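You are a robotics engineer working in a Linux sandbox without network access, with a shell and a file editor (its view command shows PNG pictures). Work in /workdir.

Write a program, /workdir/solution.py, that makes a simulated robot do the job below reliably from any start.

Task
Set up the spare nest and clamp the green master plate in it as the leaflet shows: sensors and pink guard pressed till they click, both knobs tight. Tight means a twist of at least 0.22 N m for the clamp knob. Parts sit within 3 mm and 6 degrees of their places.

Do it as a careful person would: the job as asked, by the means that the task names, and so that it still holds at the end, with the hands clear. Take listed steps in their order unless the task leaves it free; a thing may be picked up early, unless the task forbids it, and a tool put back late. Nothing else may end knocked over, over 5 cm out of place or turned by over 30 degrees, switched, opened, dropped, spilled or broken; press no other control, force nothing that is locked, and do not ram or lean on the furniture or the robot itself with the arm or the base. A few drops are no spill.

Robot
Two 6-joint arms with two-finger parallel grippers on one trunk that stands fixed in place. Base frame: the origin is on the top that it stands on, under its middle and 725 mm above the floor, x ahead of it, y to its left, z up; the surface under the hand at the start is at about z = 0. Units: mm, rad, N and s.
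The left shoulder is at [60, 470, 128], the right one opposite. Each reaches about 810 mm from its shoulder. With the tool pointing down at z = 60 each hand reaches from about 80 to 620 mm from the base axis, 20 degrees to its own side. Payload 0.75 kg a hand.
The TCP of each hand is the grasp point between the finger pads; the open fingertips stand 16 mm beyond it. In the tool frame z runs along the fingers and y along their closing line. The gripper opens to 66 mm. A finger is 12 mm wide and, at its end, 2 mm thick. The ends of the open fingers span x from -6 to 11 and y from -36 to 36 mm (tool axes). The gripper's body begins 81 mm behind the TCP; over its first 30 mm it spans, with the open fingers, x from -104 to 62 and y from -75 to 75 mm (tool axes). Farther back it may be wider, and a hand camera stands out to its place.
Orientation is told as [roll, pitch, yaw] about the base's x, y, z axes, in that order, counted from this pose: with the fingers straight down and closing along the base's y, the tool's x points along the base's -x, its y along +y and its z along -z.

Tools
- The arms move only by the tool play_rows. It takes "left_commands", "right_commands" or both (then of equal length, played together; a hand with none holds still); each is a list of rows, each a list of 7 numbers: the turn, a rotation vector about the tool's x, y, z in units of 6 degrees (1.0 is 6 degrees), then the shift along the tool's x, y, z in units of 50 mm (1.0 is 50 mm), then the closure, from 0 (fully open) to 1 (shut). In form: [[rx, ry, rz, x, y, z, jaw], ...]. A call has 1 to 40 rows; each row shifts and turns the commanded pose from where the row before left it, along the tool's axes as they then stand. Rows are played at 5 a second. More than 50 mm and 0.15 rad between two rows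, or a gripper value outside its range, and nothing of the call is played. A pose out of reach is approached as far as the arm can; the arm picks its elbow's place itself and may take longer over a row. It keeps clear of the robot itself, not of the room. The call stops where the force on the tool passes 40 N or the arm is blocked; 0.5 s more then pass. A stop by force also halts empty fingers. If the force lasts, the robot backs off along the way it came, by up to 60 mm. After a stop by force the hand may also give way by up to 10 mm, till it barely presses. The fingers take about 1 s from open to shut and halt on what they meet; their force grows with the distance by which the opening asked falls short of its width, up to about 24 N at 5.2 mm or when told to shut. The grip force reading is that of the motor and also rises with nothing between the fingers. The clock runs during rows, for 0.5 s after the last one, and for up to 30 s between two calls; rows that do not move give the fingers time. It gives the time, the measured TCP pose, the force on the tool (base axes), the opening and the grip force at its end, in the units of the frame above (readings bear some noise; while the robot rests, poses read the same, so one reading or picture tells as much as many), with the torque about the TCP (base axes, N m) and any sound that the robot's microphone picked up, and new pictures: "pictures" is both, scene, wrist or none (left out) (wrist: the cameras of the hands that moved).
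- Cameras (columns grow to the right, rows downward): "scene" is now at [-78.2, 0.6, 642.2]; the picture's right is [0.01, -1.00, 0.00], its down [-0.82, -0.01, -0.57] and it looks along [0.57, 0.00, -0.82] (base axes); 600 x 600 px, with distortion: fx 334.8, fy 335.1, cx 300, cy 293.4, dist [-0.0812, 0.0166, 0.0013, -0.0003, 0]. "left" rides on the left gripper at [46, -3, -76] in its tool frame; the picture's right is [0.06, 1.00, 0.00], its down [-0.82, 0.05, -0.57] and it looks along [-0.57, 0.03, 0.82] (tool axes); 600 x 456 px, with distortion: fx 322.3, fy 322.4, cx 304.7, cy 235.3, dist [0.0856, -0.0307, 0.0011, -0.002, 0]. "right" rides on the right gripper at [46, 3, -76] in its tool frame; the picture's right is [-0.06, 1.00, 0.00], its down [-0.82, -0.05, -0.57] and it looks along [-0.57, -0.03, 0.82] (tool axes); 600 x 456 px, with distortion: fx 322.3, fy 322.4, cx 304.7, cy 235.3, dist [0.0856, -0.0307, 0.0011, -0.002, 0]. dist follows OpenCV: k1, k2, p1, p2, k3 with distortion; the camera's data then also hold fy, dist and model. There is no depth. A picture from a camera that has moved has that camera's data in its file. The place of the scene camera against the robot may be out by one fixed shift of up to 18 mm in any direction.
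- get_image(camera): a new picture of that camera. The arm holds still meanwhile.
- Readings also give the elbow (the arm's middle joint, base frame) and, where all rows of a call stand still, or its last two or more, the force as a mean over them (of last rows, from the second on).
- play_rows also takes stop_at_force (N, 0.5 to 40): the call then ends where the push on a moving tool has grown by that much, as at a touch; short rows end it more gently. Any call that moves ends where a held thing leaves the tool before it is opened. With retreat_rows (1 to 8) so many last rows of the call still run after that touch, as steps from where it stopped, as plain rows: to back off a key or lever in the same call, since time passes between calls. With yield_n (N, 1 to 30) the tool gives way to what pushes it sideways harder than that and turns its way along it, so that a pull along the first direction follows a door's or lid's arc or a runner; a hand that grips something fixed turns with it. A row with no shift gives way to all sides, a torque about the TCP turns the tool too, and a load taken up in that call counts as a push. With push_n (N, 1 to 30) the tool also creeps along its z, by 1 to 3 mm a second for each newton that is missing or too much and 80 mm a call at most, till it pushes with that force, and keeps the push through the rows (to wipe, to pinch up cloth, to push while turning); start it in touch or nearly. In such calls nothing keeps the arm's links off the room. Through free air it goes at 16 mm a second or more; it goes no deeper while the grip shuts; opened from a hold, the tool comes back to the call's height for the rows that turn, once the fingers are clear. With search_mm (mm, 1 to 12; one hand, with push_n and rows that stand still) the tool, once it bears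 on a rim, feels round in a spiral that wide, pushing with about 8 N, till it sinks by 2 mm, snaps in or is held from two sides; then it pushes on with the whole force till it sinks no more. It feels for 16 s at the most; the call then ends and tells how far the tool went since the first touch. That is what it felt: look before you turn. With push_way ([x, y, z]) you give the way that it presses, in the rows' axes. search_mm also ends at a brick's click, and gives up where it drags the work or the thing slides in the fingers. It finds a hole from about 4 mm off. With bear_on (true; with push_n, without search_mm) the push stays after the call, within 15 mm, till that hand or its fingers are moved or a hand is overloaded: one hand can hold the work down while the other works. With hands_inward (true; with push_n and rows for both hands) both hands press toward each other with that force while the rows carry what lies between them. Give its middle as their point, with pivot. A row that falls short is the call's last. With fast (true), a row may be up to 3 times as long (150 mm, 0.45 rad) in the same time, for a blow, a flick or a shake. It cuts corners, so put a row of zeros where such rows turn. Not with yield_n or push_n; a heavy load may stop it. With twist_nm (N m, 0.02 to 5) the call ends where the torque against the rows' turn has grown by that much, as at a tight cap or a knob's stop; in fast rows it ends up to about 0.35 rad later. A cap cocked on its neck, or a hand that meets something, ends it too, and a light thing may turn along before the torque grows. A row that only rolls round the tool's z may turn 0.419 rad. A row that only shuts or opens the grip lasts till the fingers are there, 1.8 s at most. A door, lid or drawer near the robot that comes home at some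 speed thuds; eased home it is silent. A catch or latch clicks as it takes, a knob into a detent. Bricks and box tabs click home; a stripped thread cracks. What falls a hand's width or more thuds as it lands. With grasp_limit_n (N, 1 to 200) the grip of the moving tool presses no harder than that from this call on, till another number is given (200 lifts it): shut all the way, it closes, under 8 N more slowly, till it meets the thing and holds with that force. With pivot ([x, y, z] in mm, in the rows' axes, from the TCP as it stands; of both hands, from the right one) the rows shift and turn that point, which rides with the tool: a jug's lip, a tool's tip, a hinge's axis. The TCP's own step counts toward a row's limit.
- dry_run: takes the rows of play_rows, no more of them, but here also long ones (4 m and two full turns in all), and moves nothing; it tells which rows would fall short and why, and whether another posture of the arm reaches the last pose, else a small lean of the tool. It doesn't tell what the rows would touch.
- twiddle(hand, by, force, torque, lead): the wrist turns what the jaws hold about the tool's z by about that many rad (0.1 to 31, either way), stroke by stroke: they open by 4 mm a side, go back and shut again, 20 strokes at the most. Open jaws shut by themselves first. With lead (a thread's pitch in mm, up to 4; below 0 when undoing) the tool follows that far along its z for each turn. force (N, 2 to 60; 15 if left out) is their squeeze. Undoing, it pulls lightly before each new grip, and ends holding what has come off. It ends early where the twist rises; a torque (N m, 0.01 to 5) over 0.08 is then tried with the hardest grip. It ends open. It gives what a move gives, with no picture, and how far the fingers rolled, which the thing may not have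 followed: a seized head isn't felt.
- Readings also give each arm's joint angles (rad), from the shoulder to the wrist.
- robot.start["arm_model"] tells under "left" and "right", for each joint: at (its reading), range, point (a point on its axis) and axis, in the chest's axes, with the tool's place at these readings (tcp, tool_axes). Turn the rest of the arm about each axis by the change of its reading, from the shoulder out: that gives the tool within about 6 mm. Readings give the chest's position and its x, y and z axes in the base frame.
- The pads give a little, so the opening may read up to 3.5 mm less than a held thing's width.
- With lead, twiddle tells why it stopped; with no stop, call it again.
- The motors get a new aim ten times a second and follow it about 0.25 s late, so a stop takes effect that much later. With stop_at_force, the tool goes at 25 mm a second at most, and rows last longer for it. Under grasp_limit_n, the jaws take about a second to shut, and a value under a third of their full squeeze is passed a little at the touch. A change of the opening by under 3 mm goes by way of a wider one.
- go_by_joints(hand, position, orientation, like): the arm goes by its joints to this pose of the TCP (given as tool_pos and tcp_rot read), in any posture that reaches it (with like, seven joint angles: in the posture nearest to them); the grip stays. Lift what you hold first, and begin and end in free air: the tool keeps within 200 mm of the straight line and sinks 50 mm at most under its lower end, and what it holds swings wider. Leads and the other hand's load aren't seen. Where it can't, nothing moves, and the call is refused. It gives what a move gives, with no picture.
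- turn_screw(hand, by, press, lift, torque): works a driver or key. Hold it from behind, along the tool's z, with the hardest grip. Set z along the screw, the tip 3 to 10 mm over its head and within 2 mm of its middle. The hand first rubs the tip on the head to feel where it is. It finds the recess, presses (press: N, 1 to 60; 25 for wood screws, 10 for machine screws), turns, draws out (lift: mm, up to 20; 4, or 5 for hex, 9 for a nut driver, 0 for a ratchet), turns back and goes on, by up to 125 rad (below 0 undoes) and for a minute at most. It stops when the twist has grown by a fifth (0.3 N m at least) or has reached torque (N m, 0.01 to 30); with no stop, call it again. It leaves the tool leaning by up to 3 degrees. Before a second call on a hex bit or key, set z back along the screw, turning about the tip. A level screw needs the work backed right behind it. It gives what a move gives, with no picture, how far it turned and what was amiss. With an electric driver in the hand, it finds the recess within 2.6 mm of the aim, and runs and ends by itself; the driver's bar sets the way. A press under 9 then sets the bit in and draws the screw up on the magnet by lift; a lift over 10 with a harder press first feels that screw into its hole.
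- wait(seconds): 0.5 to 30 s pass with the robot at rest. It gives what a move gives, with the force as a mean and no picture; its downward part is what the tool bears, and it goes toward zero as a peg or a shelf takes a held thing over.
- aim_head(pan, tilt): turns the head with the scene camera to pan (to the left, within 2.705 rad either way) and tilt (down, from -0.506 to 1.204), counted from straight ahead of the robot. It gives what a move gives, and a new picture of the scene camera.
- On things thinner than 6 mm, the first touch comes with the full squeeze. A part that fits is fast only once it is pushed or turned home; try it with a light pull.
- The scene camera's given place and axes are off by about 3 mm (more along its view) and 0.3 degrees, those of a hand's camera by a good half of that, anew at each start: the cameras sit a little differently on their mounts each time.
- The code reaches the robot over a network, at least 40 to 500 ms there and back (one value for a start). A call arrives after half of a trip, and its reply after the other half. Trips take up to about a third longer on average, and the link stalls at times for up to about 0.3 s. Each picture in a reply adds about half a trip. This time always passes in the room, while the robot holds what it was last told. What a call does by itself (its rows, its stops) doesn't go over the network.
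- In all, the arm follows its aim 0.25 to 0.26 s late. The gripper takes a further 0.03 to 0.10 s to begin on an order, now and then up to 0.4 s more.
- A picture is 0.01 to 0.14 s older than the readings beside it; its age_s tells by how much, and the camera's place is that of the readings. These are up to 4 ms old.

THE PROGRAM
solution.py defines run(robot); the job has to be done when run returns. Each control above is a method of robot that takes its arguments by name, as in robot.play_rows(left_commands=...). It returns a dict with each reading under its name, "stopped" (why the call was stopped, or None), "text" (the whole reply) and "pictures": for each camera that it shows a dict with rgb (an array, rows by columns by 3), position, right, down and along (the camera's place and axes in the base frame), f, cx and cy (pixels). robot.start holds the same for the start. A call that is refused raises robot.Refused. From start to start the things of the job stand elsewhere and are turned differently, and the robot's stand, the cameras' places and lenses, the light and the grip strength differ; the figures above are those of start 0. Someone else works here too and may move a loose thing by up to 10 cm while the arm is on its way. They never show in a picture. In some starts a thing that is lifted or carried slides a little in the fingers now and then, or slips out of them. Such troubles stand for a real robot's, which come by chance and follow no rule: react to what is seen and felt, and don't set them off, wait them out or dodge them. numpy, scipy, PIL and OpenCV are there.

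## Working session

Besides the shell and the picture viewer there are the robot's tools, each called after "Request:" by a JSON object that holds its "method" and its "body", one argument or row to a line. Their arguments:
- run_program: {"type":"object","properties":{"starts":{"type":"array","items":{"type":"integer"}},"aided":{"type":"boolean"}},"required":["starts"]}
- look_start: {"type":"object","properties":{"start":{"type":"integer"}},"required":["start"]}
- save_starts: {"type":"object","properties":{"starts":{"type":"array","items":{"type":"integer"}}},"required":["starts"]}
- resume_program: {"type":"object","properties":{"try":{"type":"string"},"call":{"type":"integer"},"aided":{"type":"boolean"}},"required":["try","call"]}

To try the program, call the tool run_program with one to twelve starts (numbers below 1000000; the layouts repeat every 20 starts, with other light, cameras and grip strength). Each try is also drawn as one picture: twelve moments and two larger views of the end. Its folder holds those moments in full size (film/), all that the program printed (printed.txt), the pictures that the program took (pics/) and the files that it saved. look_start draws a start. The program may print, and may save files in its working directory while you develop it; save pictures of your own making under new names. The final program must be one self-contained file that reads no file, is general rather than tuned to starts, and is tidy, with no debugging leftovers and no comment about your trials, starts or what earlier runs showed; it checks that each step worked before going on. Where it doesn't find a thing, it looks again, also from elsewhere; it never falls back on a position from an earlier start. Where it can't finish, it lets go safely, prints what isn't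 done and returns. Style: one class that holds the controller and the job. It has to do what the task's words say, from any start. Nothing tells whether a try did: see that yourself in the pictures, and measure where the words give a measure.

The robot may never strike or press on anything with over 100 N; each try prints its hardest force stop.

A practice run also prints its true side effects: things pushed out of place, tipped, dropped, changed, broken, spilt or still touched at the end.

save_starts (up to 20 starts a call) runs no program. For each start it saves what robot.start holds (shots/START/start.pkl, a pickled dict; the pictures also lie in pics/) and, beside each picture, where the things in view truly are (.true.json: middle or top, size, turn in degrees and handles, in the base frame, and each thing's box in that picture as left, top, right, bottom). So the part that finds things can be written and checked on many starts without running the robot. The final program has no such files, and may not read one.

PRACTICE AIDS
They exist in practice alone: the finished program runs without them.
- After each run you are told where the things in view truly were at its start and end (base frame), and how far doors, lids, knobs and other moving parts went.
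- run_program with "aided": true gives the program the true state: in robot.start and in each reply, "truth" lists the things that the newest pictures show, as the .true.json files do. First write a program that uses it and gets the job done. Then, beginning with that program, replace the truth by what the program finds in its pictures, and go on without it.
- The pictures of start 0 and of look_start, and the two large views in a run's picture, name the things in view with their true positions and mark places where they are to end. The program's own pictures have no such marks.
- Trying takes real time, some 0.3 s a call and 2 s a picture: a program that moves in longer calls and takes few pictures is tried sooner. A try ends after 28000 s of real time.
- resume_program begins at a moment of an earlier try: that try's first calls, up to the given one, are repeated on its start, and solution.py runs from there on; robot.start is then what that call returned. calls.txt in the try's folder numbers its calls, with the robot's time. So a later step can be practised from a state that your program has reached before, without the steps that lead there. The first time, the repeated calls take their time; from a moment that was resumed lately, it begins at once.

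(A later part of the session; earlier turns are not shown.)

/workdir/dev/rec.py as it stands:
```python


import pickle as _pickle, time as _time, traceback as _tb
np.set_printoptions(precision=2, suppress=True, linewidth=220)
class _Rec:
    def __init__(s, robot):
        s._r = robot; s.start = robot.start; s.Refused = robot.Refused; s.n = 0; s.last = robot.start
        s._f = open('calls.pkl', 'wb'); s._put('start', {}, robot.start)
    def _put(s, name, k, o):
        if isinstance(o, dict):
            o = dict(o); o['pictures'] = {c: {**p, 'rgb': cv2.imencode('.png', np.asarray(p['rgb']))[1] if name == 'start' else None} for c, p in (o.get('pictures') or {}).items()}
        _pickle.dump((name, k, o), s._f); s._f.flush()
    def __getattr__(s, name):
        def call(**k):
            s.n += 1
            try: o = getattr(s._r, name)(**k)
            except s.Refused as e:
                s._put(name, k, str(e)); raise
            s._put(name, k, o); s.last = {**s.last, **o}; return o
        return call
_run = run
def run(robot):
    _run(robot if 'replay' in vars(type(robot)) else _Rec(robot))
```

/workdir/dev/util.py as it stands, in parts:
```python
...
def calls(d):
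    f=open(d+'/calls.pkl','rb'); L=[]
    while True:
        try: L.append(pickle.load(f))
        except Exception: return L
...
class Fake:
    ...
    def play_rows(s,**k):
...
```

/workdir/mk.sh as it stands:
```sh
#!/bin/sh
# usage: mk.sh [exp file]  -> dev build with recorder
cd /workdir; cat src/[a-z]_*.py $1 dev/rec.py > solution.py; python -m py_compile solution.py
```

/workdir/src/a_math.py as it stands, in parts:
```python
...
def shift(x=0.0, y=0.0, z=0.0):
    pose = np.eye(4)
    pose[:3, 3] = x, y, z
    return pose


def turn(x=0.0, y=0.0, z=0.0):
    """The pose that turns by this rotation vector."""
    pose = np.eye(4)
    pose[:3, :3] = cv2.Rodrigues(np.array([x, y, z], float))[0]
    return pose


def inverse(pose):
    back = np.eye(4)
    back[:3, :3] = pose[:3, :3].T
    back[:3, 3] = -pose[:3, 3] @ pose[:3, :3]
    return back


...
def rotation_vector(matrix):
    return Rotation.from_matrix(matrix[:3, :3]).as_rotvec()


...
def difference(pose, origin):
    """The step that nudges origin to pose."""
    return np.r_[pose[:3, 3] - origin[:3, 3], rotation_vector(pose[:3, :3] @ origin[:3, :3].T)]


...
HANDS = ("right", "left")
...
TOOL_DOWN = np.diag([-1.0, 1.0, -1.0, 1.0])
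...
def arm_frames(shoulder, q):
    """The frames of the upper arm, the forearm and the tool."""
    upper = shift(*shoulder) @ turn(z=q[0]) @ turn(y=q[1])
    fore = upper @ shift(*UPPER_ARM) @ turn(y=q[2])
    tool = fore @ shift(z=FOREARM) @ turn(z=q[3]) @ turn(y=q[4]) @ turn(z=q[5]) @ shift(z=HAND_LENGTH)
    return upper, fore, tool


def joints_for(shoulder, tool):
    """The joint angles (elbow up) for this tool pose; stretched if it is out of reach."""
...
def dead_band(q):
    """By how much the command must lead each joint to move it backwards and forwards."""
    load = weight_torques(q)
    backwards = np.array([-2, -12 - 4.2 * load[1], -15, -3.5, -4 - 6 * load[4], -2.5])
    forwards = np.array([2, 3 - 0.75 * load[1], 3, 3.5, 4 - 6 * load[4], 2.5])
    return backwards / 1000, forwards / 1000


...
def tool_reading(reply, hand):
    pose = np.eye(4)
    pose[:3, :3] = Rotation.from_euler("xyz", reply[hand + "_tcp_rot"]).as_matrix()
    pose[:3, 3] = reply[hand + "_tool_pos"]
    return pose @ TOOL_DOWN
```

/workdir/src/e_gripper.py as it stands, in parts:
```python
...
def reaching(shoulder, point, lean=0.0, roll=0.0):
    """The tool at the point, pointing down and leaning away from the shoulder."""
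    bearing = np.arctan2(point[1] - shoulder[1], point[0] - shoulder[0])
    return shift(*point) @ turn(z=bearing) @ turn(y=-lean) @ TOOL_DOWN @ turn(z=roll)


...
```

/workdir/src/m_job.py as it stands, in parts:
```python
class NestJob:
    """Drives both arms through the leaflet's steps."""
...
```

Request:
{"method": "run_program", "body": {
  "starts": [0,3]
}}

```text
start 0: the program ran to its end; ended at 356 s after 207 calls; force stops 0; side effects: none; picture: runs/009_start0/film.png
truly, at the start (base frame, mm): nest pin middle [276.0, -388.0, 29.0], turned 64.0 degrees; nest pin middle [235.0, -103.0, 29.0], turned 138.0 degrees; nest pin middle [329.0, -303.0, 29.0], turned 164.0 degrees; guide post middle [533.0, -311.0, 41.0], turned -90.0 degrees; guide post middle [533.0, -369.0, 41.0], turned -90.0 degrees; long rest block middle [322.0, -223.0, 25.0], turned 94.0 degrees; medium rest block middle [286.0, -473.0, 25.0], turned 49.0 degrees; short rest block middle [619.0, -430.0, 25.0], turned -171.0 degrees; clamp pillar middle [183.0, -129.0, 22.0], turned 99.0 degrees; clamp finger middle [92.0, -129.0, 5.0], turned -132.0 degrees; brass collar middle [505.0, -500.0, 5.0], turned -103.0 degrees; clamp pillar middle [191.0, 154.0, 22.0], turned 174.0 degrees; clamp finger middle [119.0, -275.0, 5.0], turned 72.0 degrees; brass collar middle [667.0, -221.0, 5.0], turned 161.0 degrees; green master plate middle [366.0, 380.0, 48.0], turned -90.0 degrees; orange sensor middle [326.0, -403.0, 23.0], turned -132.0 degrees
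truly, at the end (base frame, mm): nest pin middle [276.0, -388.0, 29.0], turned 64.0 degrees; nest pin middle [235.0, -103.0, 29.0], turned 138.0 degrees; nest pin middle [329.0, -303.0, 29.0], turned 164.0 degrees; guide post middle [533.0, -311.0, 41.0], turned -90.0 degrees; guide post middle [533.0, -369.0, 41.0], turned -90.0 degrees; long rest block middle [322.0, -223.0, 25.0], turned 94.0 degrees; medium rest block middle [286.0, -473.0, 25.0], turned 49.0 degrees; short rest block middle [619.0, -430.0, 25.0], turned -171.0 degrees; clamp pillar middle [183.0, -129.0, 22.0], turned 99.0 degrees; clamp finger middle [92.0, -129.0, 5.0], turned -132.0 degrees; brass collar middle [505.0, -500.0, 5.0], turned -103.0 degrees; clamp pillar middle [191.0, 154.0, 22.0], turned 174.0 degrees; clamp finger middle [119.0, -275.0, 5.0], turned 72.0 degrees; brass collar middle [667.0, -221.0, 5.0], turned 161.0 degrees; green master plate middle [366.0, 380.0, 48.0], turned -90.0 degrees; orange sensor middle [326.0, -403.0, 23.0], turned -132.0 degrees
right [-1.34 -0.09 -0.65  5.18 -0.94  0.59] [-0.18  0.12 -0.52] [  6.99 -10.83  -3.17  -0.08  -1.24  -0.48]
left [ 0.36 -0.06 -0.6  -1.61 -0.36 -2.49] [-0.15  0.53  0.73] [ 9.93 -2.97 -3.27 -0.51 -0.05 -0.89]
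right 0.3 | [1.08 0.87 0.57] 5 [ 0.83  0.4  -1.  ] vis [0.83 0.96 0.04] 0.91 192 | [-1.23  1.28 -2.73] 5 [-0.95 -0.97  1.14] vis [0.73 0.54 0.68] 0.82 138
right 0.1 | [ 0.23  0.07 -0.44] 0 [ 0.23  0.07 -0.44] vis [ 0.49  0.39 -0.62] 0.87 337 | [ -0.35  -2.83 -10.11] 5 [0.68 1.69 5.11] vis [ 0.09  0.38 -0.7 ] 0.8 275
right 0.2 | [ 0.97 -2.27 -6.17] 5 [-0.24  0.84  0.5 ] vis [-0.83  0.17 -0.73] 0.89 323 | [-0.47  1.03  4.91] 5 [ 0.7   0.45 -1.25] vis [-1.1  -0.06 -0.3 ] 0.85 309
right 0.0 | [-0.29  1.93  1.36] 2 [ 0.17  0.29 -0.33] vis [-0.34 -0.36 -1.48] 0.84 447 | [0.2  0.76 2.15] 5 [-0.21  0.34  3.07] vis [ 0.1  -0.35 -1.02] 0.94 344
right 0.3 | [-1.87 -0.92  3.9 ] 5 [ 0.68 -0.09 -1.2 ] vis [1.69 1.36 1.1 ] 0.89 87 | [-0.73  1.28  2.14] 5 [-1.2  -1.08 -3.15] vis [1.6  0.76 1.32] 0.74 86
right 0.6 | [-0.79 -3.46 -1.89] 5 [ 0.28  1.5  -0.02] vis [0.85 0.26 1.75] 0.91 64 | [ 1.95 -1.4   6.12] 5 [-0.96  0.23 -2.78] vis [1.05 0.16 1.39] 0.85 76
left 0.1 | [ 2.8  -0.56 -3.76] 4 [-0.2  -0.22  1.08] vis [1.06 0.05 1.84] 0.92 147 | [ 1.35 -1.17  1.28] 5 [ 0.19 -0.24 -0.75] vis [1.28 0.31 1.18] 0.86 126
left 0.0 | [ 0.45 -0.44  0.99] 5 [-0.93  0.74 -0.91] vis [ 0.78 -0.74  0.91] 0.76 278 | [-0.11  1.53 -1.61] 5 [ 0.26  0.52 -1.49] vis [ 0.94 -1.21 -0.26] 0.73 253
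left 0.0 | [0.94 0.22 1.41] 4 [0.08 0.24 0.61] vis [ 0.23 -0.92 -1.26] 0.73 377 | [-0.42 -1.01  2.12] 5 [ 1.67 -1.37  2.27] vis [ 0.58  0.16 -0.25] 0.81 296
left 0.3 | [ 0.86 -0.15  8.86] 5 [ 1.23 -0.71 -1.75] vis [ 1.43 -0.11  1.73] 0.8 61 | [ 2.18 -1.64  2.53] 5 [0.73 1.59 1.21] vis [1.97 0.13 1.48] 0.76 35
left 0.5 | [ 0.73  1.12 -2.21] 3 [ 0.02 -0.35  1.05] vis [ 1.79 -0.09  0.86] 0.87 59 | [ 0.1 -0.1  6.2] 4 [ 0.01 -0.08 -1.54] vis [1.72 0.65 1.5 ] 0.76 37
left 0.0 | [ 0.69 -2.98  1.79] 2 [-0.08 -0.01 -1.67] vis [-0.04 -0.18 -0.94] 0.88 330 | [ 0.78 -1.09  1.58] 5 [0.68 0.1  0.08] vis [ 0.29  0.04 -0.89] 0.89 263

start 3: the program ran to its end; ended at 370 s after 215 calls; force stops 0; side effects: none; picture: runs/009_start3/film.png
truly, at the start (base frame, mm): nest pin middle [355.0, -260.0, 29.0], turned -97.0 degrees; nest pin middle [158.0, -124.0, 29.0], turned -54.0 degrees; nest pin middle [380.0, -407.0, 29.0], turned -102.0 degrees; guide post middle [533.0, -311.0, 41.0], turned -90.0 degrees; guide post middle [533.0, -369.0, 41.0], turned -90.0 degrees; long rest block middle [337.0, -182.0, 25.0], turned 95.0 degrees; medium rest block middle [556.0, -434.0, 25.0], turned -155.0 degrees; short rest block middle [190.0, -411.0, 25.0], turned 132.0 degrees; clamp pillar middle [358.0, -336.0, 22.0], turned -151.0 degrees; clamp finger middle [188.0, -185.0, 5.0], turned -26.0 degrees; brass collar middle [159.0, -291.0, 5.0], turned 15.0 degrees; clamp pillar middle [110.0, -40.0, 22.0], turned 173.0 degrees; clamp finger middle [201.0, 40.0, 5.0], turned 55.0 degrees; brass collar middle [384.0, -476.0, 5.0], turned 52.0 degrees; green master plate middle [366.0, 380.0, 48.0], turned -90.0 degrees; orange sensor middle [386.0, -178.0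, 23.0], turned -77.0 degrees
truly, at the end (base frame, mm): nest pin middle [355.0, -260.0, 29.0], turned -97.0 degrees; nest pin middle [158.0, -124.0, 29.0], turned -54.0 degrees; nest pin middle [380.0, -407.0, 29.0], turned -102.0 degrees; guide post middle [533.0, -311.0, 41.0], turned -90.0 degrees; guide post middle [533.0, -369.0, 41.0], turned -90.0 degrees; long rest block middle [337.0, -182.0, 25.0], turned 95.0 degrees; medium rest block middle [556.0, -434.0, 25.0], turned -155.0 degrees; short rest block middle [190.0, -411.0, 25.0], turned 132.0 degrees; clamp pillar middle [358.0, -336.0, 22.0], turned -151.0 degrees; clamp finger middle [188.0, -185.0, 5.0], turned -26.0 degrees; brass collar middle [159.0, -291.0, 5.0], turned 15.0 degrees; clamp pillar middle [110.0, -40.0, 22.0], turned 173.0 degrees; clamp finger middle [201.0, 40.0, 5.0], turned 55.0 degrees; brass collar middle [384.0, -476.0, 5.0], turned 52.0 degrees; green master plate middle [366.0, 380.0, 48.0], turned -90.0 degrees; orange sensor middle [386.0, -178.0, 23.0], turned -77.0 degrees
right [ 0.05 -0.3  -0.18  0.62 -1.47  2.38] [ 0.08  0.21 -0.57] [ 8.9   4.87 -5.66 -0.12 -0.27  0.29]
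left [-0.93  0.07 -0.34  2.56 -2.48 -0.79] [ 0.01  0.34 -0.26] [ 3.78  4.22 -4.23 -2.85  0.97 -0.37]
right 0.3 | [ 1.37 -0.72 -2.47] 5 [0.78 1.6  2.93] vis [ 0.99  1.14 -1.06] 0.9 189 | [-1.07  1.96  3.45] 5 [-1.13  0.56  0.38] vis [-0.04  0.56  0.07] 0.86 146
right 0.1 | [ 0.51 -0.74 -5.04] 5 [0.85 0.96 1.34] vis [ 0.23  0.47 -0.09] 0.91 347 | [1.43 2.21 3.41] 5 [0.25 1.26 0.83] vis [-0.02  0.94 -0.83] 0.82 286
right 0.2 | [ 0.49 -0.15  1.17] 5 [ 0.72 -0.56 -0.02] vis [-0.47  0.69  0.58] 0.9 325 | [-0.77  0.09  3.89] 5 [-0.08  0.23 -0.38] vis [-0.75  0.57  0.96] 0.82 305
right 0.0 | [-0.66  0.04  0.15] 5 [ 0.48  0.67 -1.15] vis [-0.01  0.2  -0.77] 0.88 465 | [-0.51 -1.16  0.93] 5 [0.34 0.55 2.8 ] vis [-0.09  0.4  -0.48] 0.92 336
right 0.3 | [-0.55  0.59 -2.64] 5 [0.09 0.17 1.35] vis [0.84 0.49 0.36] 0.8 74 | [-0.91 -0.01 -3.46] 5 [ 0.54  0.5  -0.28] vis [0.48 0.32 0.21] 0.69 81
right 0.6 | [ 0.33 -2.25 -2.66] 2 [-0.26 -0.19 -1.38] vis [ 1.17  0.22 -0.47] 0.87 84 | [0.27 0.88 4.92] 5 [-0.2   0.63  0.35] vis [ 0.29 -0.19  0.8 ] 0.88 81
left 0.1 | [ 0.19  0.15 -3.07] 5 [ 1.04 -0.36  1.22] vis [ 0.31 -0.88  0.48] 0.88 141 | [-2.77  2.45 -9.34] 5 [ 1.13 -0.28  4.35] vis [ 0.42 -1.2   0.14] 0.83 115
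left 0.0 | [-0.98  0.12  2.09] 4 [-0.08 -0.08 -1.32] vis [-0.6  -0.86 -0.25] 0.77 280 | [-1.64 -0.25  2.39] 5 [ 0.61 -0.42 -1.5 ] vis [ 0.48 -1.37 -0.82] 0.77 249
left 0.0 | [1.08 0.09 1.17] 5 [-0.33 -0.12 -1.58] vis [ 0.07 -0.79 -1.39] 0.76 390 | [ 0.52 -0.71  2.39] 5 [-0.84  0.12 -2.03] vis [-0.15 -0.38 -0.52] 0.8 308
left 0.3 | [-1.52  0.79 -3.82] 1 [-0.04  0.04 -0.27] vis [ 0.4  -0.49  0.01] 0.76 50 | [ 1.66 -0.51  5.56] 5 [-0.01 -0.22 -1.54] vis [ 0.88 -1.49 -0.84] 0.72 29
left 0.5 | [-2.38  1.35 -5.88] 5 [ 0.66 -1.36  3.29] vis [ 0.66 -1.91  0.13] 0.86 60 | [ -1.33   1.31 -11.78] 5 [0.1  1.1  2.57] vis [ 0.15 -1.18  0.55] 0.73 35
left 0.0 | [-0.23 -1.24  1.56] 5 [-0.55 -0.12  0.5 ] vis [-0.43 -0.32  0.28] 0.9 342 | [-0.25  0.33  0.31] 5 [ 0.02 -0.82  0.94] vis [-0.57 -0.69  0.29] 0.88 258
```

```bash
cd /workdir && cat > tmp/lag.py <<'E'
exec(open('dev/util.py').read())
SH={h:np.array([60,470 if h=='left' else -470,128.]) for h in HANDS}
def trace(d):
    L=calls(d); S=L[0][2]; T={h:tool_reading(S,h) for h in HANDS}; R=[]
    for h in HANDS:
        q=joints_for(SH[h],T[h]); T[h]=arm_frames(SH[h],q+np.mean(dead_band(q),0))[2]
    prev={h:joints_for(SH[h],tool_reading(S,h)) for h in HANDS}
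    for i,(n,k,o) in enumerate(L):
        if n!='play_rows': continue
        h='left' if 'left_commands' in k else 'right'; C=[joints_for(SH[h],T[h])]
        for r in k[h+'_commands']:
            T[h]=T[h]@shift(*np.array(r[3:6])*50)@turn(*np.array(r[:3])*np.radians(6)); C.append(joints_for(SH[h],T[h]))
        q=joints_for(SH[h],tool_reading(o,h)); R.append(SimpleNamespace(i=i,h=h,C=np.array(C),q0=prev[h],q=q,F=np.array(o[h+'_contact_force']),M=np.array(o[h+'_torque']),t=o['time_s'],o=o)); prev[h]=q
    return R
if __name__=='__main__':
    R=trace(sys.argv[1]); np.set_printoptions(precision=0,formatter={'float':lambda x:'%6.1f'%x})
    for r in R:
        if int(sys.argv[2])<=r.i<int(sys.argv[3]):
            b,f=dead_band(r.q)
            print('%3d'%r.i,r.h[0],len(r.C)-1,'dc',np.clip((r.C[-1]-r.C[0])*1e3,-999,999)[:5],'dq',np.clip((r.q-r.q0)*1e3,-999,999)[:5],'lead',(r.C[-1]-r.q)[:5]*1e3,'band2 %.0f %.0f'%(b[1]*1e3,f[1]*1e3),'Fz %.1f'%r.F[2])
E
python tmp/lag.py runs/009_start0 30 80
```

```text
 30 r 19 dc [ 862.1  999.0 -999.0   -0.2 -400.5] dq [ 849.1  999.0 -999.0    4.5 -386.8] lead [   2.2  -22.4   13.3   -1.6  -13.9] band2 -55 -5 Fz -2.1
 31 r 5 dc [   2.2  -58.6   83.3    0.3  -57.2] dq [   2.3  -23.4   93.5    1.4  -66.7] lead [   2.1  -57.6    3.1   -2.8   -4.4] band2 -54 -5 Fz 4.0
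 32 r 3 dc [  -4.5    0.0   -0.1    1.3  -13.9] dq [  -0.6   -0.9   -1.4    1.3   -3.1] lead [  -1.7  -56.6    4.4   -2.7  -15.2] band2 -54 -5 Fz -2.8
 33 r 3 dc [   0.1   -0.0    0.0   -7.1   -1.5] dq [  -0.1    0.7   -2.2   -4.8   -2.5] lead [  -1.6  -57.3    6.6   -5.0  -14.1] band2 -54 -5 Fz 0.7
 34 r 3 dc [   5.9    0.0    0.0   -5.3    9.8] dq [   3.3   -5.8   15.4   -9.3   -8.4] lead [   1.1  -51.4   -8.8   -0.9    4.1] band2 -54 -5 Fz -3.1
 35 r 3 dc [   2.2   -0.0    0.0    1.6  -10.0] dq [   0.6   -1.2    3.0    3.9   -9.1] lead [   2.6  -50.3  -11.8   -3.2    3.3] band2 -54 -5 Fz 3.8
 36 r 3 dc [  -4.8    0.0   -0.1    3.3    5.4] dq [   0.1    0.9   -6.5    0.4   14.2] lead [  -2.3  -51.1   -5.4   -0.3   -5.5] band2 -54 -5 Fz -7.8
 38 r 6 dc [  -3.8   47.2  101.0    7.1  -95.9] dq [  -5.3    8.3   94.5    4.6  -98.2] lead [  -0.9  -12.2    1.1    2.3   -3.2] band2 -54 -5 Fz 5.0
 39 r 4 dc [   4.0    7.2  -17.8    2.7    7.9] dq [   1.8    6.4   -1.8    0.9   -1.2] lead [   1.3  -11.4  -14.9    4.1    6.0] band2 -54 -5 Fz -1.3
 40 r 3 dc [   0.3   -0.0    0.0    1.0    0.2] dq [  -0.2    1.8   -3.6   11.1    3.2] lead [   1.9  -13.2  -11.3   -6.1    3.0] band2 -54 -5 Fz -1.2
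 41 r 3 dc [  -6.9    0.0   -0.1   -0.5    3.3] dq [  -1.6    0.3    0.2   -2.5    3.6] lead [  -3.4  -13.5  -11.6   -4.1    2.7] band2 -54 -5 Fz -2.4
 42 r 3 dc [  -0.5    0.0   -0.0   -2.2   -8.3] dq [  -0.4    0.9   -1.5   -2.8    0.9] lead [  -3.4  -14.3  -10.1   -3.4   -6.5] band2 -54 -5 Fz 0.9
 43 r 3 dc [   4.7   -0.0    0.1    4.9   -3.2] dq [   0.7    0.1    2.2   -0.0  -11.6] lead [   0.6  -14.4  -12.3    1.5    1.9] band2 -55 -5 Fz 0.7
 45 r 6 dc [   1.8    3.2 -124.7  -10.7  126.4] dq [   1.8   -8.0 -105.9   -5.4  115.9] lead [   0.7   -3.1  -31.1   -3.9   12.4] band2 -54 -5 Fz -4.9
 46 r 6 dc [ 125.9   23.9 -121.6   10.5  301.5] dq [ 123.1   35.7 -142.9   11.4  310.7] lead [   3.4  -15.0   -9.8   -4.7    3.2] band2 -54 -5 Fz -7.5
 47 r 5 dc [   2.4  -64.9  104.2   -6.9  -75.8] dq [   4.6  -23.4   90.8   -9.7  -65.0] lead [   1.2  -56.5    3.6   -1.9   -7.6] band2 -54 -4 Fz 4.2
 49 r 6 dc [  -4.2  -11.8  140.7    7.0 -132.3] dq [  -0.7  -15.1  113.9    5.8 -114.9] lead [  -2.3  -53.3   30.5   -0.8  -25.0] band2 -54 -4 Fz 4.1
 50 r 4 dc [  -1.7   51.4   24.4   -7.3  -16.4] dq [  -0.9   12.3   48.8   -3.6  -36.6] lead [  -3.1  -14.2    6.1   -4.5   -4.8] band2 -54 -4 Fz 4.2
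 51 r 4 dc [  -0.4  -49.4  -21.0    7.2   18.9] dq [  -0.9   -2.7  -13.6    1.3   19.1] lead [  -2.6  -60.8   -1.3    1.4   -4.9] band2 -54 -4 Fz -7.5
 52 r 4 dc [   4.0   -7.2   -6.9    1.2   -8.1] dq [  -0.9   -3.7  -16.2    4.5   -1.8] lead [   2.4  -64.4    8.1   -1.9  -11.2] band2 -54 -4 Fz -6.7
 53 r 3 dc [   0.1    0.0    0.0   -4.2   16.2] dq [   0.0   -4.1   -3.1   -0.5    7.8] lead [   2.4  -60.2   11.2   -5.6   -2.8] band2 -54 -4 Fz 1.7
 54 r 4 dc [   1.1   46.1   17.8   -3.0  -14.5] dq [   0.4    4.2   21.9   -2.1  -10.1] lead [   3.1  -18.4    7.1   -6.5   -7.3] band2 -54 -4 Fz 5.1
 56 r 6 dc [   1.1    5.7 -145.3   -0.7  129.6] dq [   2.4   10.4 -144.3   -4.8  134.0] lead [   1.8  -23.0    6.1   -2.4  -11.7] band2 -54 -4 Fz -6.9
 57 r 6 dc [ 145.3   15.6  -68.6    4.8  -55.1] dq [ 140.0    3.7  -46.5    4.9  -62.4] lead [   7.2  -11.1  -16.0   -2.5   -4.3] band2 -54 -5 Fz -5.4
 58 r 4 dc [   3.3  -56.0   71.6   -7.2  -59.7] dq [   6.4   -9.6   40.7   -3.2  -48.0] lead [   4.1  -57.4   14.9   -6.5  -16.1] band2 -54 -5 Fz 5.0
 59 r 4 dc [  -4.2   51.0    8.9    7.2   -1.8] dq [  -1.9   13.7    9.2    6.5   -9.6] lead [   1.8  -20.1   14.6   -5.8   -8.2] band2 -54 -5 Fz 5.0
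 60 r 4 dc [  -1.1  -50.6    3.9   -7.2    7.3] dq [   0.5  -14.5   14.7   -6.8    2.9] lead [   0.2  -56.1    3.8   -6.2   -3.8] band2 -54 -5 Fz 4.9
 61 r 3 dc [  -1.7   -0.0    0.0    6.9  -14.5] dq [   0.3   -0.8    1.0    2.8   -9.2] lead [  -1.8  -55.4    2.9   -2.2   -9.1] band2 -54 -5 Fz 2.9
 62 r 3 dc [  -3.3    0.0   -0.0    3.2    7.1] dq [  -2.0    0.2    0.9   -0.0   -1.1] lead [  -3.1  -55.6    1.9    1.1   -0.8] band2 -54 -5 Fz 4.3
 63 r 3 dc [  -1.3    0.0   -0.1    1.2    2.2] dq [  -2.2   -1.5    0.3    1.2    5.1] lead [  -2.2  -54.0    1.6    1.1   -3.7] band2 -54 -5 Fz -5.0
 65 r 6 dc [   4.9   43.7  128.2  -10.5 -118.2] dq [   1.5   10.4  110.5   -5.3 -109.3] lead [   1.2  -20.7   19.2   -4.2  -12.6] band2 -54 -5 Fz 3.8
 66 r 4 dc [   0.7  -49.7    3.4    6.9   -3.8] dq [   1.0   -7.7    8.7    3.9   -4.9] lead [   0.9  -62.7   13.8   -1.2  -11.6] band2 -54 -5 Fz 1.8
 67 r 4 dc [  -4.0   -2.5  -17.6   -7.0    7.8] dq [  -0.4   -9.5   -0.5   -1.7    2.9] lead [  -2.7  -55.6   -3.2   -6.5   -6.7] band2 -54 -5 Fz -2.6
 68 r 4 dc [  -0.2   49.9   -5.1   -0.3   -7.9] dq [  -0.7   14.4  -11.5   -1.8   -3.6] lead [  -2.2  -20.2    3.1   -5.1  -10.9] band2 -54 -5 Fz -2.8
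 69 r 4 dc [   4.1  -49.8   18.2    7.1    8.0] dq [  -0.1   -8.3   11.4    4.8    6.0] lead [   2.0  -61.6    9.9   -2.8   -9.0] band2 -54 -5 Fz -3.7
 70 r 3 dc [  -4.5    0.0   -0.1   -0.1  -12.4] dq [   0.2   -7.0    6.7    0.2  -10.9] lead [  -2.7  -54.7    3.1   -3.1  -10.4] band2 -54 -5 Fz 1.3
 72 r 6 dc [   4.6   54.2 -143.1   -6.7  132.9] dq [   0.1   11.6 -132.7   -1.6  123.9] lead [   1.8  -12.1   -7.3   -8.2   -1.4] band2 -54 -5 Fz -5.4
 73 r 7 dc [ -96.6 -357.9  501.9    9.8   32.1] dq [ -88.8 -321.6  492.1    3.8   32.5] lead [  -6.0  -48.4    2.6   -2.2   -1.8] band2 -47 -3 Fz 0.4
 74 r 5 dc [  -4.3   50.3   39.7   -7.0  -54.2] dq [  -5.0    9.2   43.4   -4.6  -51.7] lead [  -5.4   -7.2   -1.1   -4.6   -4.3] band2 -47 -3 Fz 5.4
 75 r 3 dc [   5.4   -0.1    0.1    0.0   -8.8] dq [  -0.2    4.3    1.8   -1.3   -7.7] lead [   0.3  -11.6   -2.7   -3.2   -5.4] band2 -47 -3 Fz 1.8
 76 r 4 dc [   1.3  -42.1  -17.9    7.3   16.8] dq [   0.8   -2.8   -9.8    5.2   11.6] lead [   0.8  -50.8  -10.8   -1.2   -0.2] band2 -47 -3 Fz -7.4
 78 r 6 dc [  -0.0   67.9   97.0   -7.3 -111.0] dq [  -0.5   31.3   75.2    0.2  -98.0] lead [   1.3  -14.2   11.0   -8.7  -13.3] band2 -48 -3 Fz 4.5
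 79 r 4 dc [   1.0  -44.5    5.1   -1.0   -7.2] dq [   1.0   -5.7    8.3   -4.1   -6.3] lead [   1.3  -53.0    7.8   -5.6  -14.2] band2 -47 -3 Fz -1.6
```

```bash
cd /workdir && cat > tmp/lag2.py <<'E'
exec(open('tmp/lag.py').read().split("if __name__")[0])
def jac(h,q):
    T=arm_frames(SH[h],q)[2]; return np.array([difference(arm_frames(SH[h],q+1e-5*e)[2],T)/1e-5 for e in np.eye(6)]).T
R=trace(sys.argv[1]); np.set_printoptions(formatter={'float':lambda x:'%6.1f'%x})
for r in R:
    if int(sys.argv[2])<=r.i<int(sys.argv[3]):
        tau=jac(r.h,r.q).T@np.r_[r.F/1000,r.M]; C=arm_frames(SH[r.h],r.C[-1])[2]; Q=arm_frames(SH[r.h],r.q)[2]
        qr=np.array(r.o[r.h+'_joint angles'])[[0,1,3,4,5,6]]
        print('%3d'%r.i,'dq',np.clip((r.q-r.q0)*1e3,-999,999)[:5],'lead',(r.C[-1]-r.q)[:5]*1e3,'tau',tau[:5]*[10,1,1,100,10],'q-qr',(r.q-qr)[[1,2,4]]*1e3,'q3 %.2f'%r.q[2],'t',r.t)
print(R[30].o['text'])
E
python tmp/lag2.py runs/009_start0 30 72
```

```text
 30 dq [ 849.1  999.0 -999.0    4.5 -386.8] lead [   2.2  -22.4   13.3   -1.6  -13.9] tau [  -8.8    1.2    3.3  -30.5   32.2] q-qr [  -1.8    4.9   -3.7] q3 0.65 t 84.7
 31 dq [   2.3  -23.4   93.5    1.4  -66.7] lead [   2.1  -57.6    3.1   -2.8   -4.4] tau [   4.1   -2.3   -6.4   -4.3  -56.5] q-qr [   0.8   -1.6    0.6] q3 0.75 t 86.5
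 32 dq [  -0.6   -0.9   -1.4    1.3   -3.1] lead [  -1.7  -56.6    4.4   -2.7  -15.2] tau [   7.1    1.9    0.3   13.6   -6.4] q-qr [  -1.1    0.9   -0.5] q3 0.75 t 87.9
 33 dq [  -0.1    0.7   -2.2   -4.8   -2.5] lead [  -1.6  -57.3    6.6   -5.0  -14.1] tau [   3.4   -0.2   -2.9   10.6  -29.1] q-qr [   0.5   -1.2   -0.0] q3 0.74 t 89.2
 34 dq [   3.3   -5.8   15.4   -9.3   -8.4] lead [   1.1  -51.4   -8.8   -0.9    4.1] tau [  -1.2    1.5   -1.2    3.1  -23.0] q-qr [  -1.3    5.2   -2.4] q3 0.76 t 90.6
 35 dq [   0.6   -1.2    3.0    3.9   -9.1] lead [   2.6  -50.3  -11.8   -3.2    3.3] tau [   6.2   -2.2   -6.2  -11.6  -54.3] q-qr [  -0.5    3.2   -3.6] q3 0.76 t 92.0
 36 dq [   0.1    0.9   -6.5    0.4   14.2] lead [  -2.3  -51.1   -5.4   -0.3   -5.5] tau [   2.1    4.5    3.5   22.5   12.3] q-qr [  -1.6    3.7   -3.4] q3 0.76 t 93.4
 38 dq [  -5.3    8.3   94.5    4.6  -98.2] lead [  -0.9  -12.2    1.1    2.3   -3.2] tau [   1.9   -2.9   -2.4  -16.8   -8.6] q-qr [  -0.3    2.2   -3.6] q3 0.85 t 95.9
 39 dq [   1.8    6.4   -1.8    0.9   -1.2] lead [   1.3  -11.4  -14.9    4.1    6.0] tau [  -7.3    1.3    3.9  -17.0   31.9] q-qr [  -0.9    3.4   -2.8] q3 0.85 t 97.4
 40 dq [  -0.2    1.8   -3.6   11.1    3.2] lead [   1.9  -13.2  -11.3   -6.1    3.0] tau [  -4.9    1.0    2.9  -17.0   23.0] q-qr [   0.9   -0.3    0.3] q3 0.84 t 98.8
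 41 dq [  -1.6    0.3    0.2   -2.5    3.6] lead [  -3.4  -13.5  -11.6   -4.1    2.7] tau [   6.0    2.0    4.5   41.5   34.3] q-qr [  -0.8    1.9   -1.0] q3 0.84 t 100.2
 42 dq [  -0.4    0.9   -1.5   -2.8    0.9] lead [  -3.4  -14.3  -10.1   -3.4   -6.5] tau [   0.2    0.1    1.6   12.3   17.0] q-qr [   0.1    0.5   -0.2] q3 0.84 t 101.6
 43 dq [   0.7    0.1    2.2   -0.0  -11.6] lead [   0.6  -14.4  -12.3    1.5    1.9] tau [  -2.2   -0.0    0.9  -10.1   10.5] q-qr [   0.2    0.7   -1.8] q3 0.85 t 103.0
 45 dq [   1.8   -8.0 -105.9   -5.4  115.9] lead [   0.7   -3.1  -31.1   -3.9   12.4] tau [ -15.7    2.8    6.0  -22.0   49.1] q-qr [  -2.9    4.8   -4.9] q3 0.74 t 105.5
 46 dq [ 123.1   35.7 -142.9   11.4  310.7] lead [   3.4  -15.0   -9.8   -4.7    3.2] tau [  -2.0    3.7    6.1    5.8   52.1] q-qr [  -2.1    2.0   -1.2] q3 0.60 t 107.5
 47 dq [   4.6  -23.4   90.8   -9.7  -65.0] lead [   1.2  -56.5    3.6   -1.9   -7.6] tau [  -0.9   -2.2   -6.3  -12.7  -58.5] q-qr [   1.5   -0.3   -1.1] q3 0.69 t 109.2
 49 dq [  -0.7  -15.1  113.9    5.8 -114.9] lead [  -2.3  -53.3   30.5   -0.8  -25.0] tau [   4.8   -2.6   -4.9  -16.1  -36.1] q-qr [   0.4   -1.4   -1.1] q3 0.80 t 111.8
 50 dq [  -0.9   12.3   48.8   -3.6  -36.6] lead [  -3.1  -14.2    6.1   -4.5   -4.8] tau [   5.3   -2.2   -1.8   16.9   -4.8] q-qr [  -0.4    0.4   -0.7] q3 0.85 t 113.4
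 51 dq [  -0.9   -2.7  -13.6    1.3   19.1] lead [  -2.6  -60.8   -1.3    1.4   -4.9] tau [  -1.6    4.0    2.3    2.3    0.3] q-qr [   1.0   -1.2   -1.6] q3 0.84 t 114.9
 52 dq [  -0.9   -3.7  -16.2    4.5   -1.8] lead [   2.4  -64.4    8.1   -1.9  -11.2] tau [  -0.7    3.6    2.2   -0.7    1.8] q-qr [  -0.7    1.6   -3.3] q3 0.82 t 116.5
 53 dq [   0.0   -4.1   -3.1   -0.5    7.8] lead [   2.4  -60.2   11.2   -5.6   -2.8] tau [  10.4   -1.8   -6.0   21.9  -53.4] q-qr [   0.2   -1.6   -0.5] q3 0.82 t 117.9
 54 dq [   0.4    4.2   21.9   -2.1  -10.1] lead [   3.1  -18.4    7.1   -6.5   -7.3] tau [   3.3   -2.9   -2.8    1.8  -11.5] q-qr [   0.5   -0.7    0.4] q3 0.84 t 119.5
 56 dq [   2.4   10.4 -144.3   -4.8  134.0] lead [   1.8  -23.0    6.1   -2.4  -11.7] tau [  -8.6    3.8    6.2  -11.9   47.2] q-qr [  -1.2    0.0   -0.6] q3 0.70 t 122.0
 57 dq [ 140.0    3.7  -46.5    4.9  -62.4] lead [   7.2  -11.1  -16.0   -2.5   -4.3] tau [ -10.1    3.3    5.9  -21.2   52.2] q-qr [   0.5   -0.4   -0.0] q3 0.65 t 124.1
 58 dq [   6.4   -9.6   40.7   -3.2  -48.0] lead [   4.1  -57.4   14.9   -6.5  -16.1] tau [   2.2   -2.6   -6.2   -2.4  -54.8] q-qr [  -2.1    3.3   -3.0] q3 0.69 t 125.7
 59 dq [  -1.9   13.7    9.2    6.5   -9.6] lead [   1.8  -20.1   14.6   -5.8   -8.2] tau [   7.0   -2.7   -2.0   -0.1   -5.7] q-qr [  -0.4    0.5   -1.6] q3 0.70 t 127.2
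 60 dq [   0.5  -14.5   14.7   -6.8    2.9] lead [   0.2  -56.1    3.8   -6.2   -3.8] tau [   8.4   -2.9   -6.6   13.2  -58.0] q-qr [  -0.9    1.1   -2.8] q3 0.71 t 128.8
 61 dq [   0.3   -0.8    1.0    2.8   -9.2] lead [  -1.8  -55.4    2.9   -2.2   -9.1] tau [   5.8   -1.6   -5.1   -5.1  -47.3] q-qr [   0.2    2.1   -0.9] q3 0.71 t 130.2
 62 dq [  -2.0    0.2    0.9   -0.0   -1.1] lead [  -3.1  -55.6    1.9    1.1   -0.8] tau [   9.6   -2.4   -6.3    0.9  -56.0] q-qr [   2.5   -4.0    0.9] q3 0.72 t 131.5
 63 dq [  -2.2   -1.5    0.3    1.2    5.1] lead [  -2.2  -54.0    1.6    1.1   -3.7] tau [  -1.6    2.7    1.0   -5.9   -5.8] q-qr [   0.9    1.3   -1.0] q3 0.72 t 133.0
 65 dq [   1.5   10.4  110.5   -5.3 -109.3] lead [   1.2  -20.7   19.2   -4.2  -12.6] tau [   3.6   -2.1   -1.6   -7.2   -4.6] q-qr [  -1.7    1.9   -3.3] q3 0.83 t 135.4
 66 dq [   1.0   -7.7    8.7    3.9   -4.9] lead [   0.9  -62.7   13.8   -1.2  -11.6] tau [   0.6   -1.9   -5.8  -23.9  -48.4] q-qr [  -0.4    0.6   -1.1] q3 0.83 t 137.0
 67 dq [  -0.4   -9.5   -0.5   -1.7    2.9] lead [  -2.7  -55.6   -3.2   -6.5   -6.7] tau [   3.4    1.1   -1.7    4.8  -23.1] q-qr [   1.1    0.1   -0.2] q3 0.83 t 138.6
 68 dq [  -0.7   14.4  -11.5   -1.8   -3.6] lead [  -2.2  -20.2    3.1   -5.1  -10.9] tau [   1.4    2.5    4.9   29.7   38.3] q-qr [  -0.5   -1.4    0.2] q3 0.82 t 140.2
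 69 dq [  -0.1   -8.3   11.4    4.8    6.0] lead [   2.0  -61.6    9.9   -2.8   -9.0] tau [  -0.1    1.5   -1.4  -11.3  -23.5] q-qr [   0.2    0.0   -0.8] q3 0.83 t 141.8
 70 dq [   0.2   -7.0    6.7    0.2  -10.9] lead [  -2.7  -54.7    3.1   -3.1  -10.4] tau [   7.2   -1.2   -4.4   13.2  -37.8] q-qr [   0.3    0.7   -1.7] q3 0.84 t 143.1
time_s: 107.5
left_tool_pos: [292.4, 477.3, 315.4]
left_tcp_rot: [0.032, -0.082, -0.037]
left_contact_force: [3.0, -0.6, 1.1]
left_torque: [0.0, -0.05, 0.0]
left_grip_width: 66.1
left_grasp_force: 0.1
left_joint angles: [-0.007, -0.429, 0.0, 1.698, -0.03, 1.789, -0.051]
left_elbow: [-11.5, 470.4, 424.8]
right_tool_pos: [357.8, 15.6, 138.4]
right_tcp_rot: [-0.086, -0.07, 1.035]
right_contact_force: [-13.9, -23.3, -7.5]
right_torque: [0.21, -0.23, -0.01]
right_grip_width: 66.0
right_grasp_force: 0.1
right_joint angles: [1.051, 0.819, 0.0, 0.595, -0.087, 1.66, 0.007]
right_elbow: [188.1, -248.2, 288.1]
right joints allow a turn about the tool's z of: [2.967, -2.967]
chest position: [-0.1, -0.0, 128.0]
chest axes: [[1.0, 0.0, 0.0], [0.0, 1.0, 0.0], [0.0, 0.0, 1.0]]
head pan, tilt: [0.007, 0.969]
```

```bash
cd /workdir && cat > tmp/lag3.py <<'E'
exec(open('tmp/lag.py').read().split("if __name__")[0])
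import plot
print(open('lib/plot.py').read()[:1200])
A=[]
for d in ('runs/009_start0','runs/009_start3'):
    for r in trace(d):
        qr=np.array(r.o[r.h+'_joint angles'])[[0,1,3,4,5,6]]*([1]*6 if r.h=='right' else [-1,1,1,-1,1,-1])
        A.append(np.r_[r.q,(r.C[-1]-qr)*1e3,(r.C[-1]-r.C[-4])*1e3,(r.q-qr)*1e3,(r.q-r.q0)*1e3])
A=np.array(A)
print('q-qr std',A[:,18:24].std(0),'far from ext',A[A[:,2]>1.2,18:24].std(0))
for j in range(6):
  for lo,hi in((0,.8),(.8,1.1),(1.1,3)):
    o=[]
    for s in(-1,1):
        m=(A[:,2]>lo)&(A[:,2]<hi)&(A[:,24+j]*s>8)&(A[:,12+j]*s>0)
        o+=['n %3d mean %6.1f sd %4.1f'%(m.sum(),A[m,6+j].mean(),A[m,6+j].std())] if m.any() else ['-']
    print(j+1,lo,hi,*o)
E
python tmp/lag3.py; cat exp/e4.py | head -50; ls runs/006_start0
```

```text
import numpy as np,cv2
def panel(series,title='',w=420,h=300,line=False):
    im=np.full((h,w,3),255,np.uint8)
    X=np.concatenate([np.ravel(s[0]) for s in series]);Y=np.concatenate([np.ravel(s[1]) for s in series])
    x0,x1,y0,y1=X.min(),X.max()+1e-9,Y.min(),Y.max()+1e-9
    f=lambda x,y:(int(45+(x-x0)/(x1-x0)*(w-55)),int(h-25-(y-y0)/(y1-y0)*(h-45)))
    for t in np.linspace(0,1,5):
        y=y0+t*(y1-y0);x=x0+t*(x1-x0)
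        cv2.line(im,f(x0,y),f(x1,y),(225,)*3);cv2.putText(im,'%.3g'%y,(0,f(x0,y)[1]),0,.35,(0,0,0));cv2.putText(im,'%.3g'%x,(f(x,y0)[0]-15,h-8),0,.35,(0,0,0))
    C=[(200,0,0),(0,0,220),(0,150,0),(200,0,200),(0,150,200),(100,100,100),(200,150,0),(0,0,0)]
    for i,(x,y) in enumerate(series):
        P=[f(a,b) for a,b in zip(x,y)]
        for p in P: cv2.circle(im,p,2,C[i%8],-1)
        if line and P: cv2.polylines(im,[np.array(P)],False,C[i%8])
    cv2.putText(im,title,(50,12),0,.45,(0,0,0)); return im
def save(ps,cols,f='tmp/a.png'):
    ps=list(ps)+[ps[0]*0+255]*((-len(ps))%cols)
    cv2.imwrite(f,np.vstack([np.hstack(ps[i:i+cols]) for i in range(0,len(ps),cols)]))

q-qr std [0.69 1.   1.71 0.84 1.39 1.21] far from ext [0.7  0.69 0.94 0.88 1.03 1.12]
1 0 0.8 n   8 mean   -2.1 sd  1.5 n  10 mean    3.7 sd  1.7
1 0.8 1.1 n   2 mean   -4.1 sd  0.1 n   6 mean    2.9 sd  1.5
1 1.1 3 n  19 mean   -4.7 sd  3.7 n   8 mean    2.4 sd  4.0
2 0 0.8 n  17 mean  -54.3 sd  5.4 n  30 mean  -13.0 sd  7.2
2 0.8 1.1 n  16 mean  -53.2 sd  4.7 n  22 mean  -12.1 sd  4.7
2 1.1 3 n  40 mean  -38.5 sd 10.4 n  32 mean   -9.1 sd  2.0
3 0 0.8 n  41 mean  -12.1 sd 14.5 n  26 mean    0.6 sd 11.0
3 0.8 1.1 n  23 mean   -9.3 sd  7.7 n  35 mean    0.6 sd 10.4
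3 1.1 3 n  19 mean  -11.7 sd  3.1 n  45 mean    0.8 sd  5.7
4 0 0.8 n   7 mean   -1.4 sd  2.1 n   6 mean   -1.6 sd  2.9
4 0.8 1.1 n  10 mean   -0.9 sd  4.1 n   6 mean   -0.4 sd  3.8
4 1.1 3 n   6 mean    3.3 sd  0.8 n   5 mean   -0.6 sd  3.6
5 0 0.8 n  39 mean   -5.2 sd  8.1 n  32 mean    0.1 sd  7.3
5 0.8 1.1 n  38 mean   -4.9 sd  7.1 n  18 mean   -0.8 sd  4.7
5 1.1 3 n  36 mean   -3.7 sd  4.5 n  35 mean    1.7 sd  4.2
6 0 0.8 n  12 mean   -1.4 sd  3.8 n   9 mean    0.6 sd  2.0
6 0.8 1.1 n   9 mean   -1.5 sd  2.6 n   6 mean    1.9 sd  3.7
6 1.1 3 n  12 mean   -6.0 sd  4.3 n  16 mean   -0.4 sd  5.0
def run(robot):
    e=Ex(robot); rec=[]
    M=np.diag([1,-1,1.]); SG=np.array([-1,1,1,-1,1,-1.])
    def joints(q,n,tag):
        Q={'right':q,'left':q*SG}; rows={}
        for h in Q:
            p,R,_=fk(h,Q[h]); d=np.linalg.norm(p-e.cmd[h][0]); rows[h]=e.rows(h,p,R,d/n*1.001,9); e.cmd[h]=(p,R)
        o=e.call('play_rows',left_commands=rows['left'],right_commands=rows['right'])
        rec.append((tag,Q,o))
    for r,z,t,az in [(230,170,0,.5),(320,170,0,.2),(400,170,0,.5),(480,170,0,.3),(540,150,0,.5),(600,150,.3,.4),(660,150,.6,.3),(720,160,.85,.1),(500,170,.6,.3),(350,170,.6,.3),(420,170,-.4,.3)]:
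        p=SH['right']*[1,1,0]+[r*np.cos(az),r*np.sin(az),z]; R=Rz(az)@Ry(-t)@Rz(0.3)@R0
        q=ik('right',p,R); print(q)
        if robot.start.get('dry'): continue
        for h,qq in (('right',q),('left',q*SG)):
            p,R,_=fk(h,qq); e.call('go_by_joints',hand=h,position=p.tolist(),orientation=R2rpy(R).tolist(),like=q7(h,qq)); e.cmd[h]=(p,R)
        d=np.array([1,-1,1,1,-1,1.])
        for s,n,tag in ((.06,4,'+'),(.07,1,'+'),(.075,1,'+'),(0,4,'-'),(-.01,1,'-'),(-.015,1,'-')):
            joints(q+d*s,n,tag)
    pickle.dump(rec,open('rec.pkl','wb'))
    if abs(robot.start['pictures']['scene']['f']-334.8)>.01: return
    G=np.array([350,-90,260.]); b=viewpose('left',G+[0,0,70],azel(-75,8),270); print(b[1],b[3])
    if robot.start.get('dry'): return
    e.call('go_by_joints',hand='left',position=b[1].tolist(),orientation=R2rpy(b[2]).tolist(),like=q7('left',b[3]))
    for yaw,jaw in ((15,0),(15,.7),(105,.7),(105,0),(60,.7)):
        R=Rz(np.radians(yaw))@R0
        e.call('go_by_joints',hand='right',position=G.tolist(),orientation=R2rpy(R).tolist(),like=q7('right',ik('right',G,R)))
        e.call('play_rows',right_commands=[[0]*6+[jaw]]*3,left_commands=[[0]*7]*3,pictures='wrist')
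    for jaw in (.3,.5,.85,1):
        e.call('play_rows',right_commands=[[0]*6+[jaw]]*3,pictures='wrist')
    e.log=e.log[-16:]; e.save()
calls.txt
film
film.png
pics
printed.txt
rec.pkl
solution.py
```

```bash
cd /workdir && cat > exp/e6.py <<'E'
def run(robot):
    j = NestJob(robot); rec = []
    Q = {'right': joints_for(j.arms['right'].shoulder, reaching(j.arms['right'].shoulder, [480, -150, 170], .05, .2)),
         'left': joints_for(j.arms['left'].shoulder, reaching(j.arms['left'].shoulder, [420, 330, 170], .05, .2))}
    T = {}
    for h in HANDS:
        T[h] = arm_frames(j.arms[h].shoulder, Q[h])[2]; s = 1 if h == 'right' else -1; q = Q[h]
        robot.go_by_joints(hand=h, position=T[h][:3, 3].tolist(), orientation=Rotation.from_matrix((T[h]@TOOL_DOWN)[:3, :3]).as_euler('xyz').tolist(),
                           like=[s*q[0], q[1], 0., q[2], s*q[3], q[4], s*q[5]])
    def step(dq, tag, rest=0, n=1):
        k = {}
        for h in HANDS:
            rows = []
            for _ in range(n):
                Q[h] = Q[h]+np.array(dq)/1000/n; N = arm_frames(j.arms[h].shoulder, Q[h])[2]; D = inverse(T[h])@N; T[h] = N
                rows.append([*map(float, rotation_vector(D)/np.radians(6)), *map(float, D[:3, 3]/50), 0.])
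            k[h+'_commands'] = rows+[[0.]*7]*rest
        o = robot.play_rows(**k); rec.append((tag, dict(Q), o))
    step([60]*6, 'go', 0, 6)
    for _ in range(7): step([0]*6, 'zero')
    for _ in range(14): step([0, 0, 0, 0, 0, 2], 'q6')
    for _ in range(14): step([0, 0, 0, 0, 2, 0], 'q5')
    for _ in range(14): step([0, 0, 2, 0, 0, 0], 'q3')
    for _ in range(10): step([0, 2, 0, 0, 0, 0], 'q2')
    for _ in range(8): step([2, 0, 0, 2, 2, 2], 'rest', 4)
    import pickle; pickle.dump(rec, open('rec.pkl', 'wb'))
E
./mk.sh exp/e6.py
```

```text
(no output)
```

Request:
{"method": "run_program", "body": {
  "starts": [0]
}}

```text
start 0: the program ran to its end; ended at 78 s after 70 calls; force stops 0; side effects: none; picture: runs/010_start0/film.png
truly, at the start (base frame, mm): nest pin middle [276.0, -388.0, 29.0], turned 64.0 degrees; nest pin middle [235.0, -103.0, 29.0], turned 138.0 degrees; nest pin middle [329.0, -303.0, 29.0], turned 164.0 degrees; guide post middle [533.0, -311.0, 41.0], turned -90.0 degrees; guide post middle [533.0, -369.0, 41.0], turned -90.0 degrees; long rest block middle [322.0, -223.0, 25.0], turned 94.0 degrees; medium rest block middle [286.0, -473.0, 25.0], turned 49.0 degrees; short rest block middle [619.0, -430.0, 25.0], turned -171.0 degrees; clamp pillar middle [183.0, -129.0, 22.0], turned 99.0 degrees; clamp finger middle [92.0, -129.0, 5.0], turned -132.0 degrees; brass collar middle [505.0, -500.0, 5.0], turned -103.0 degrees; clamp pillar middle [191.0, 154.0, 22.0], turned 174.0 degrees; clamp finger middle [119.0, -275.0, 5.0], turned 72.0 degrees; brass collar middle [667.0, -221.0, 5.0], turned 161.0 degrees; green master plate middle [366.0, 380.0, 48.0], turned -90.0 degrees; orange sensor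 middle [326.0, -403.0, 23.0], turned -132.0 degrees
truly, at the end (base frame, mm): nest pin middle [276.0, -388.0, 29.0], turned 64.0 degrees; nest pin middle [235.0, -103.0, 29.0], turned 138.0 degrees; nest pin middle [329.0, -303.0, 29.0], turned 164.0 degrees; guide post middle [533.0, -311.0, 41.0], turned -90.0 degrees; guide post middle [533.0, -369.0, 41.0], turned -90.0 degrees; long rest block middle [322.0, -223.0, 25.0], turned 94.0 degrees; medium rest block middle [286.0, -473.0, 25.0], turned 49.0 degrees; short rest block middle [619.0, -430.0, 25.0], turned -171.0 degrees; clamp pillar middle [183.0, -129.0, 22.0], turned 99.0 degrees; clamp finger middle [92.0, -129.0, 5.0], turned -132.0 degrees; brass collar middle [505.0, -500.0, 5.0], turned -103.0 degrees; clamp pillar middle [191.0, 154.0, 22.0], turned 174.0 degrees; clamp finger middle [119.0, -275.0, 5.0], turned 72.0 degrees; green master plate middle [366.0, 380.0, 48.0], turned -90.0 degrees; orange sensor middle [326.0, -403.0, 23.0], turned -132.0 degrees; orange sensor middle [392.0, -332.0, 23.0], turned 104.0 degrees
```

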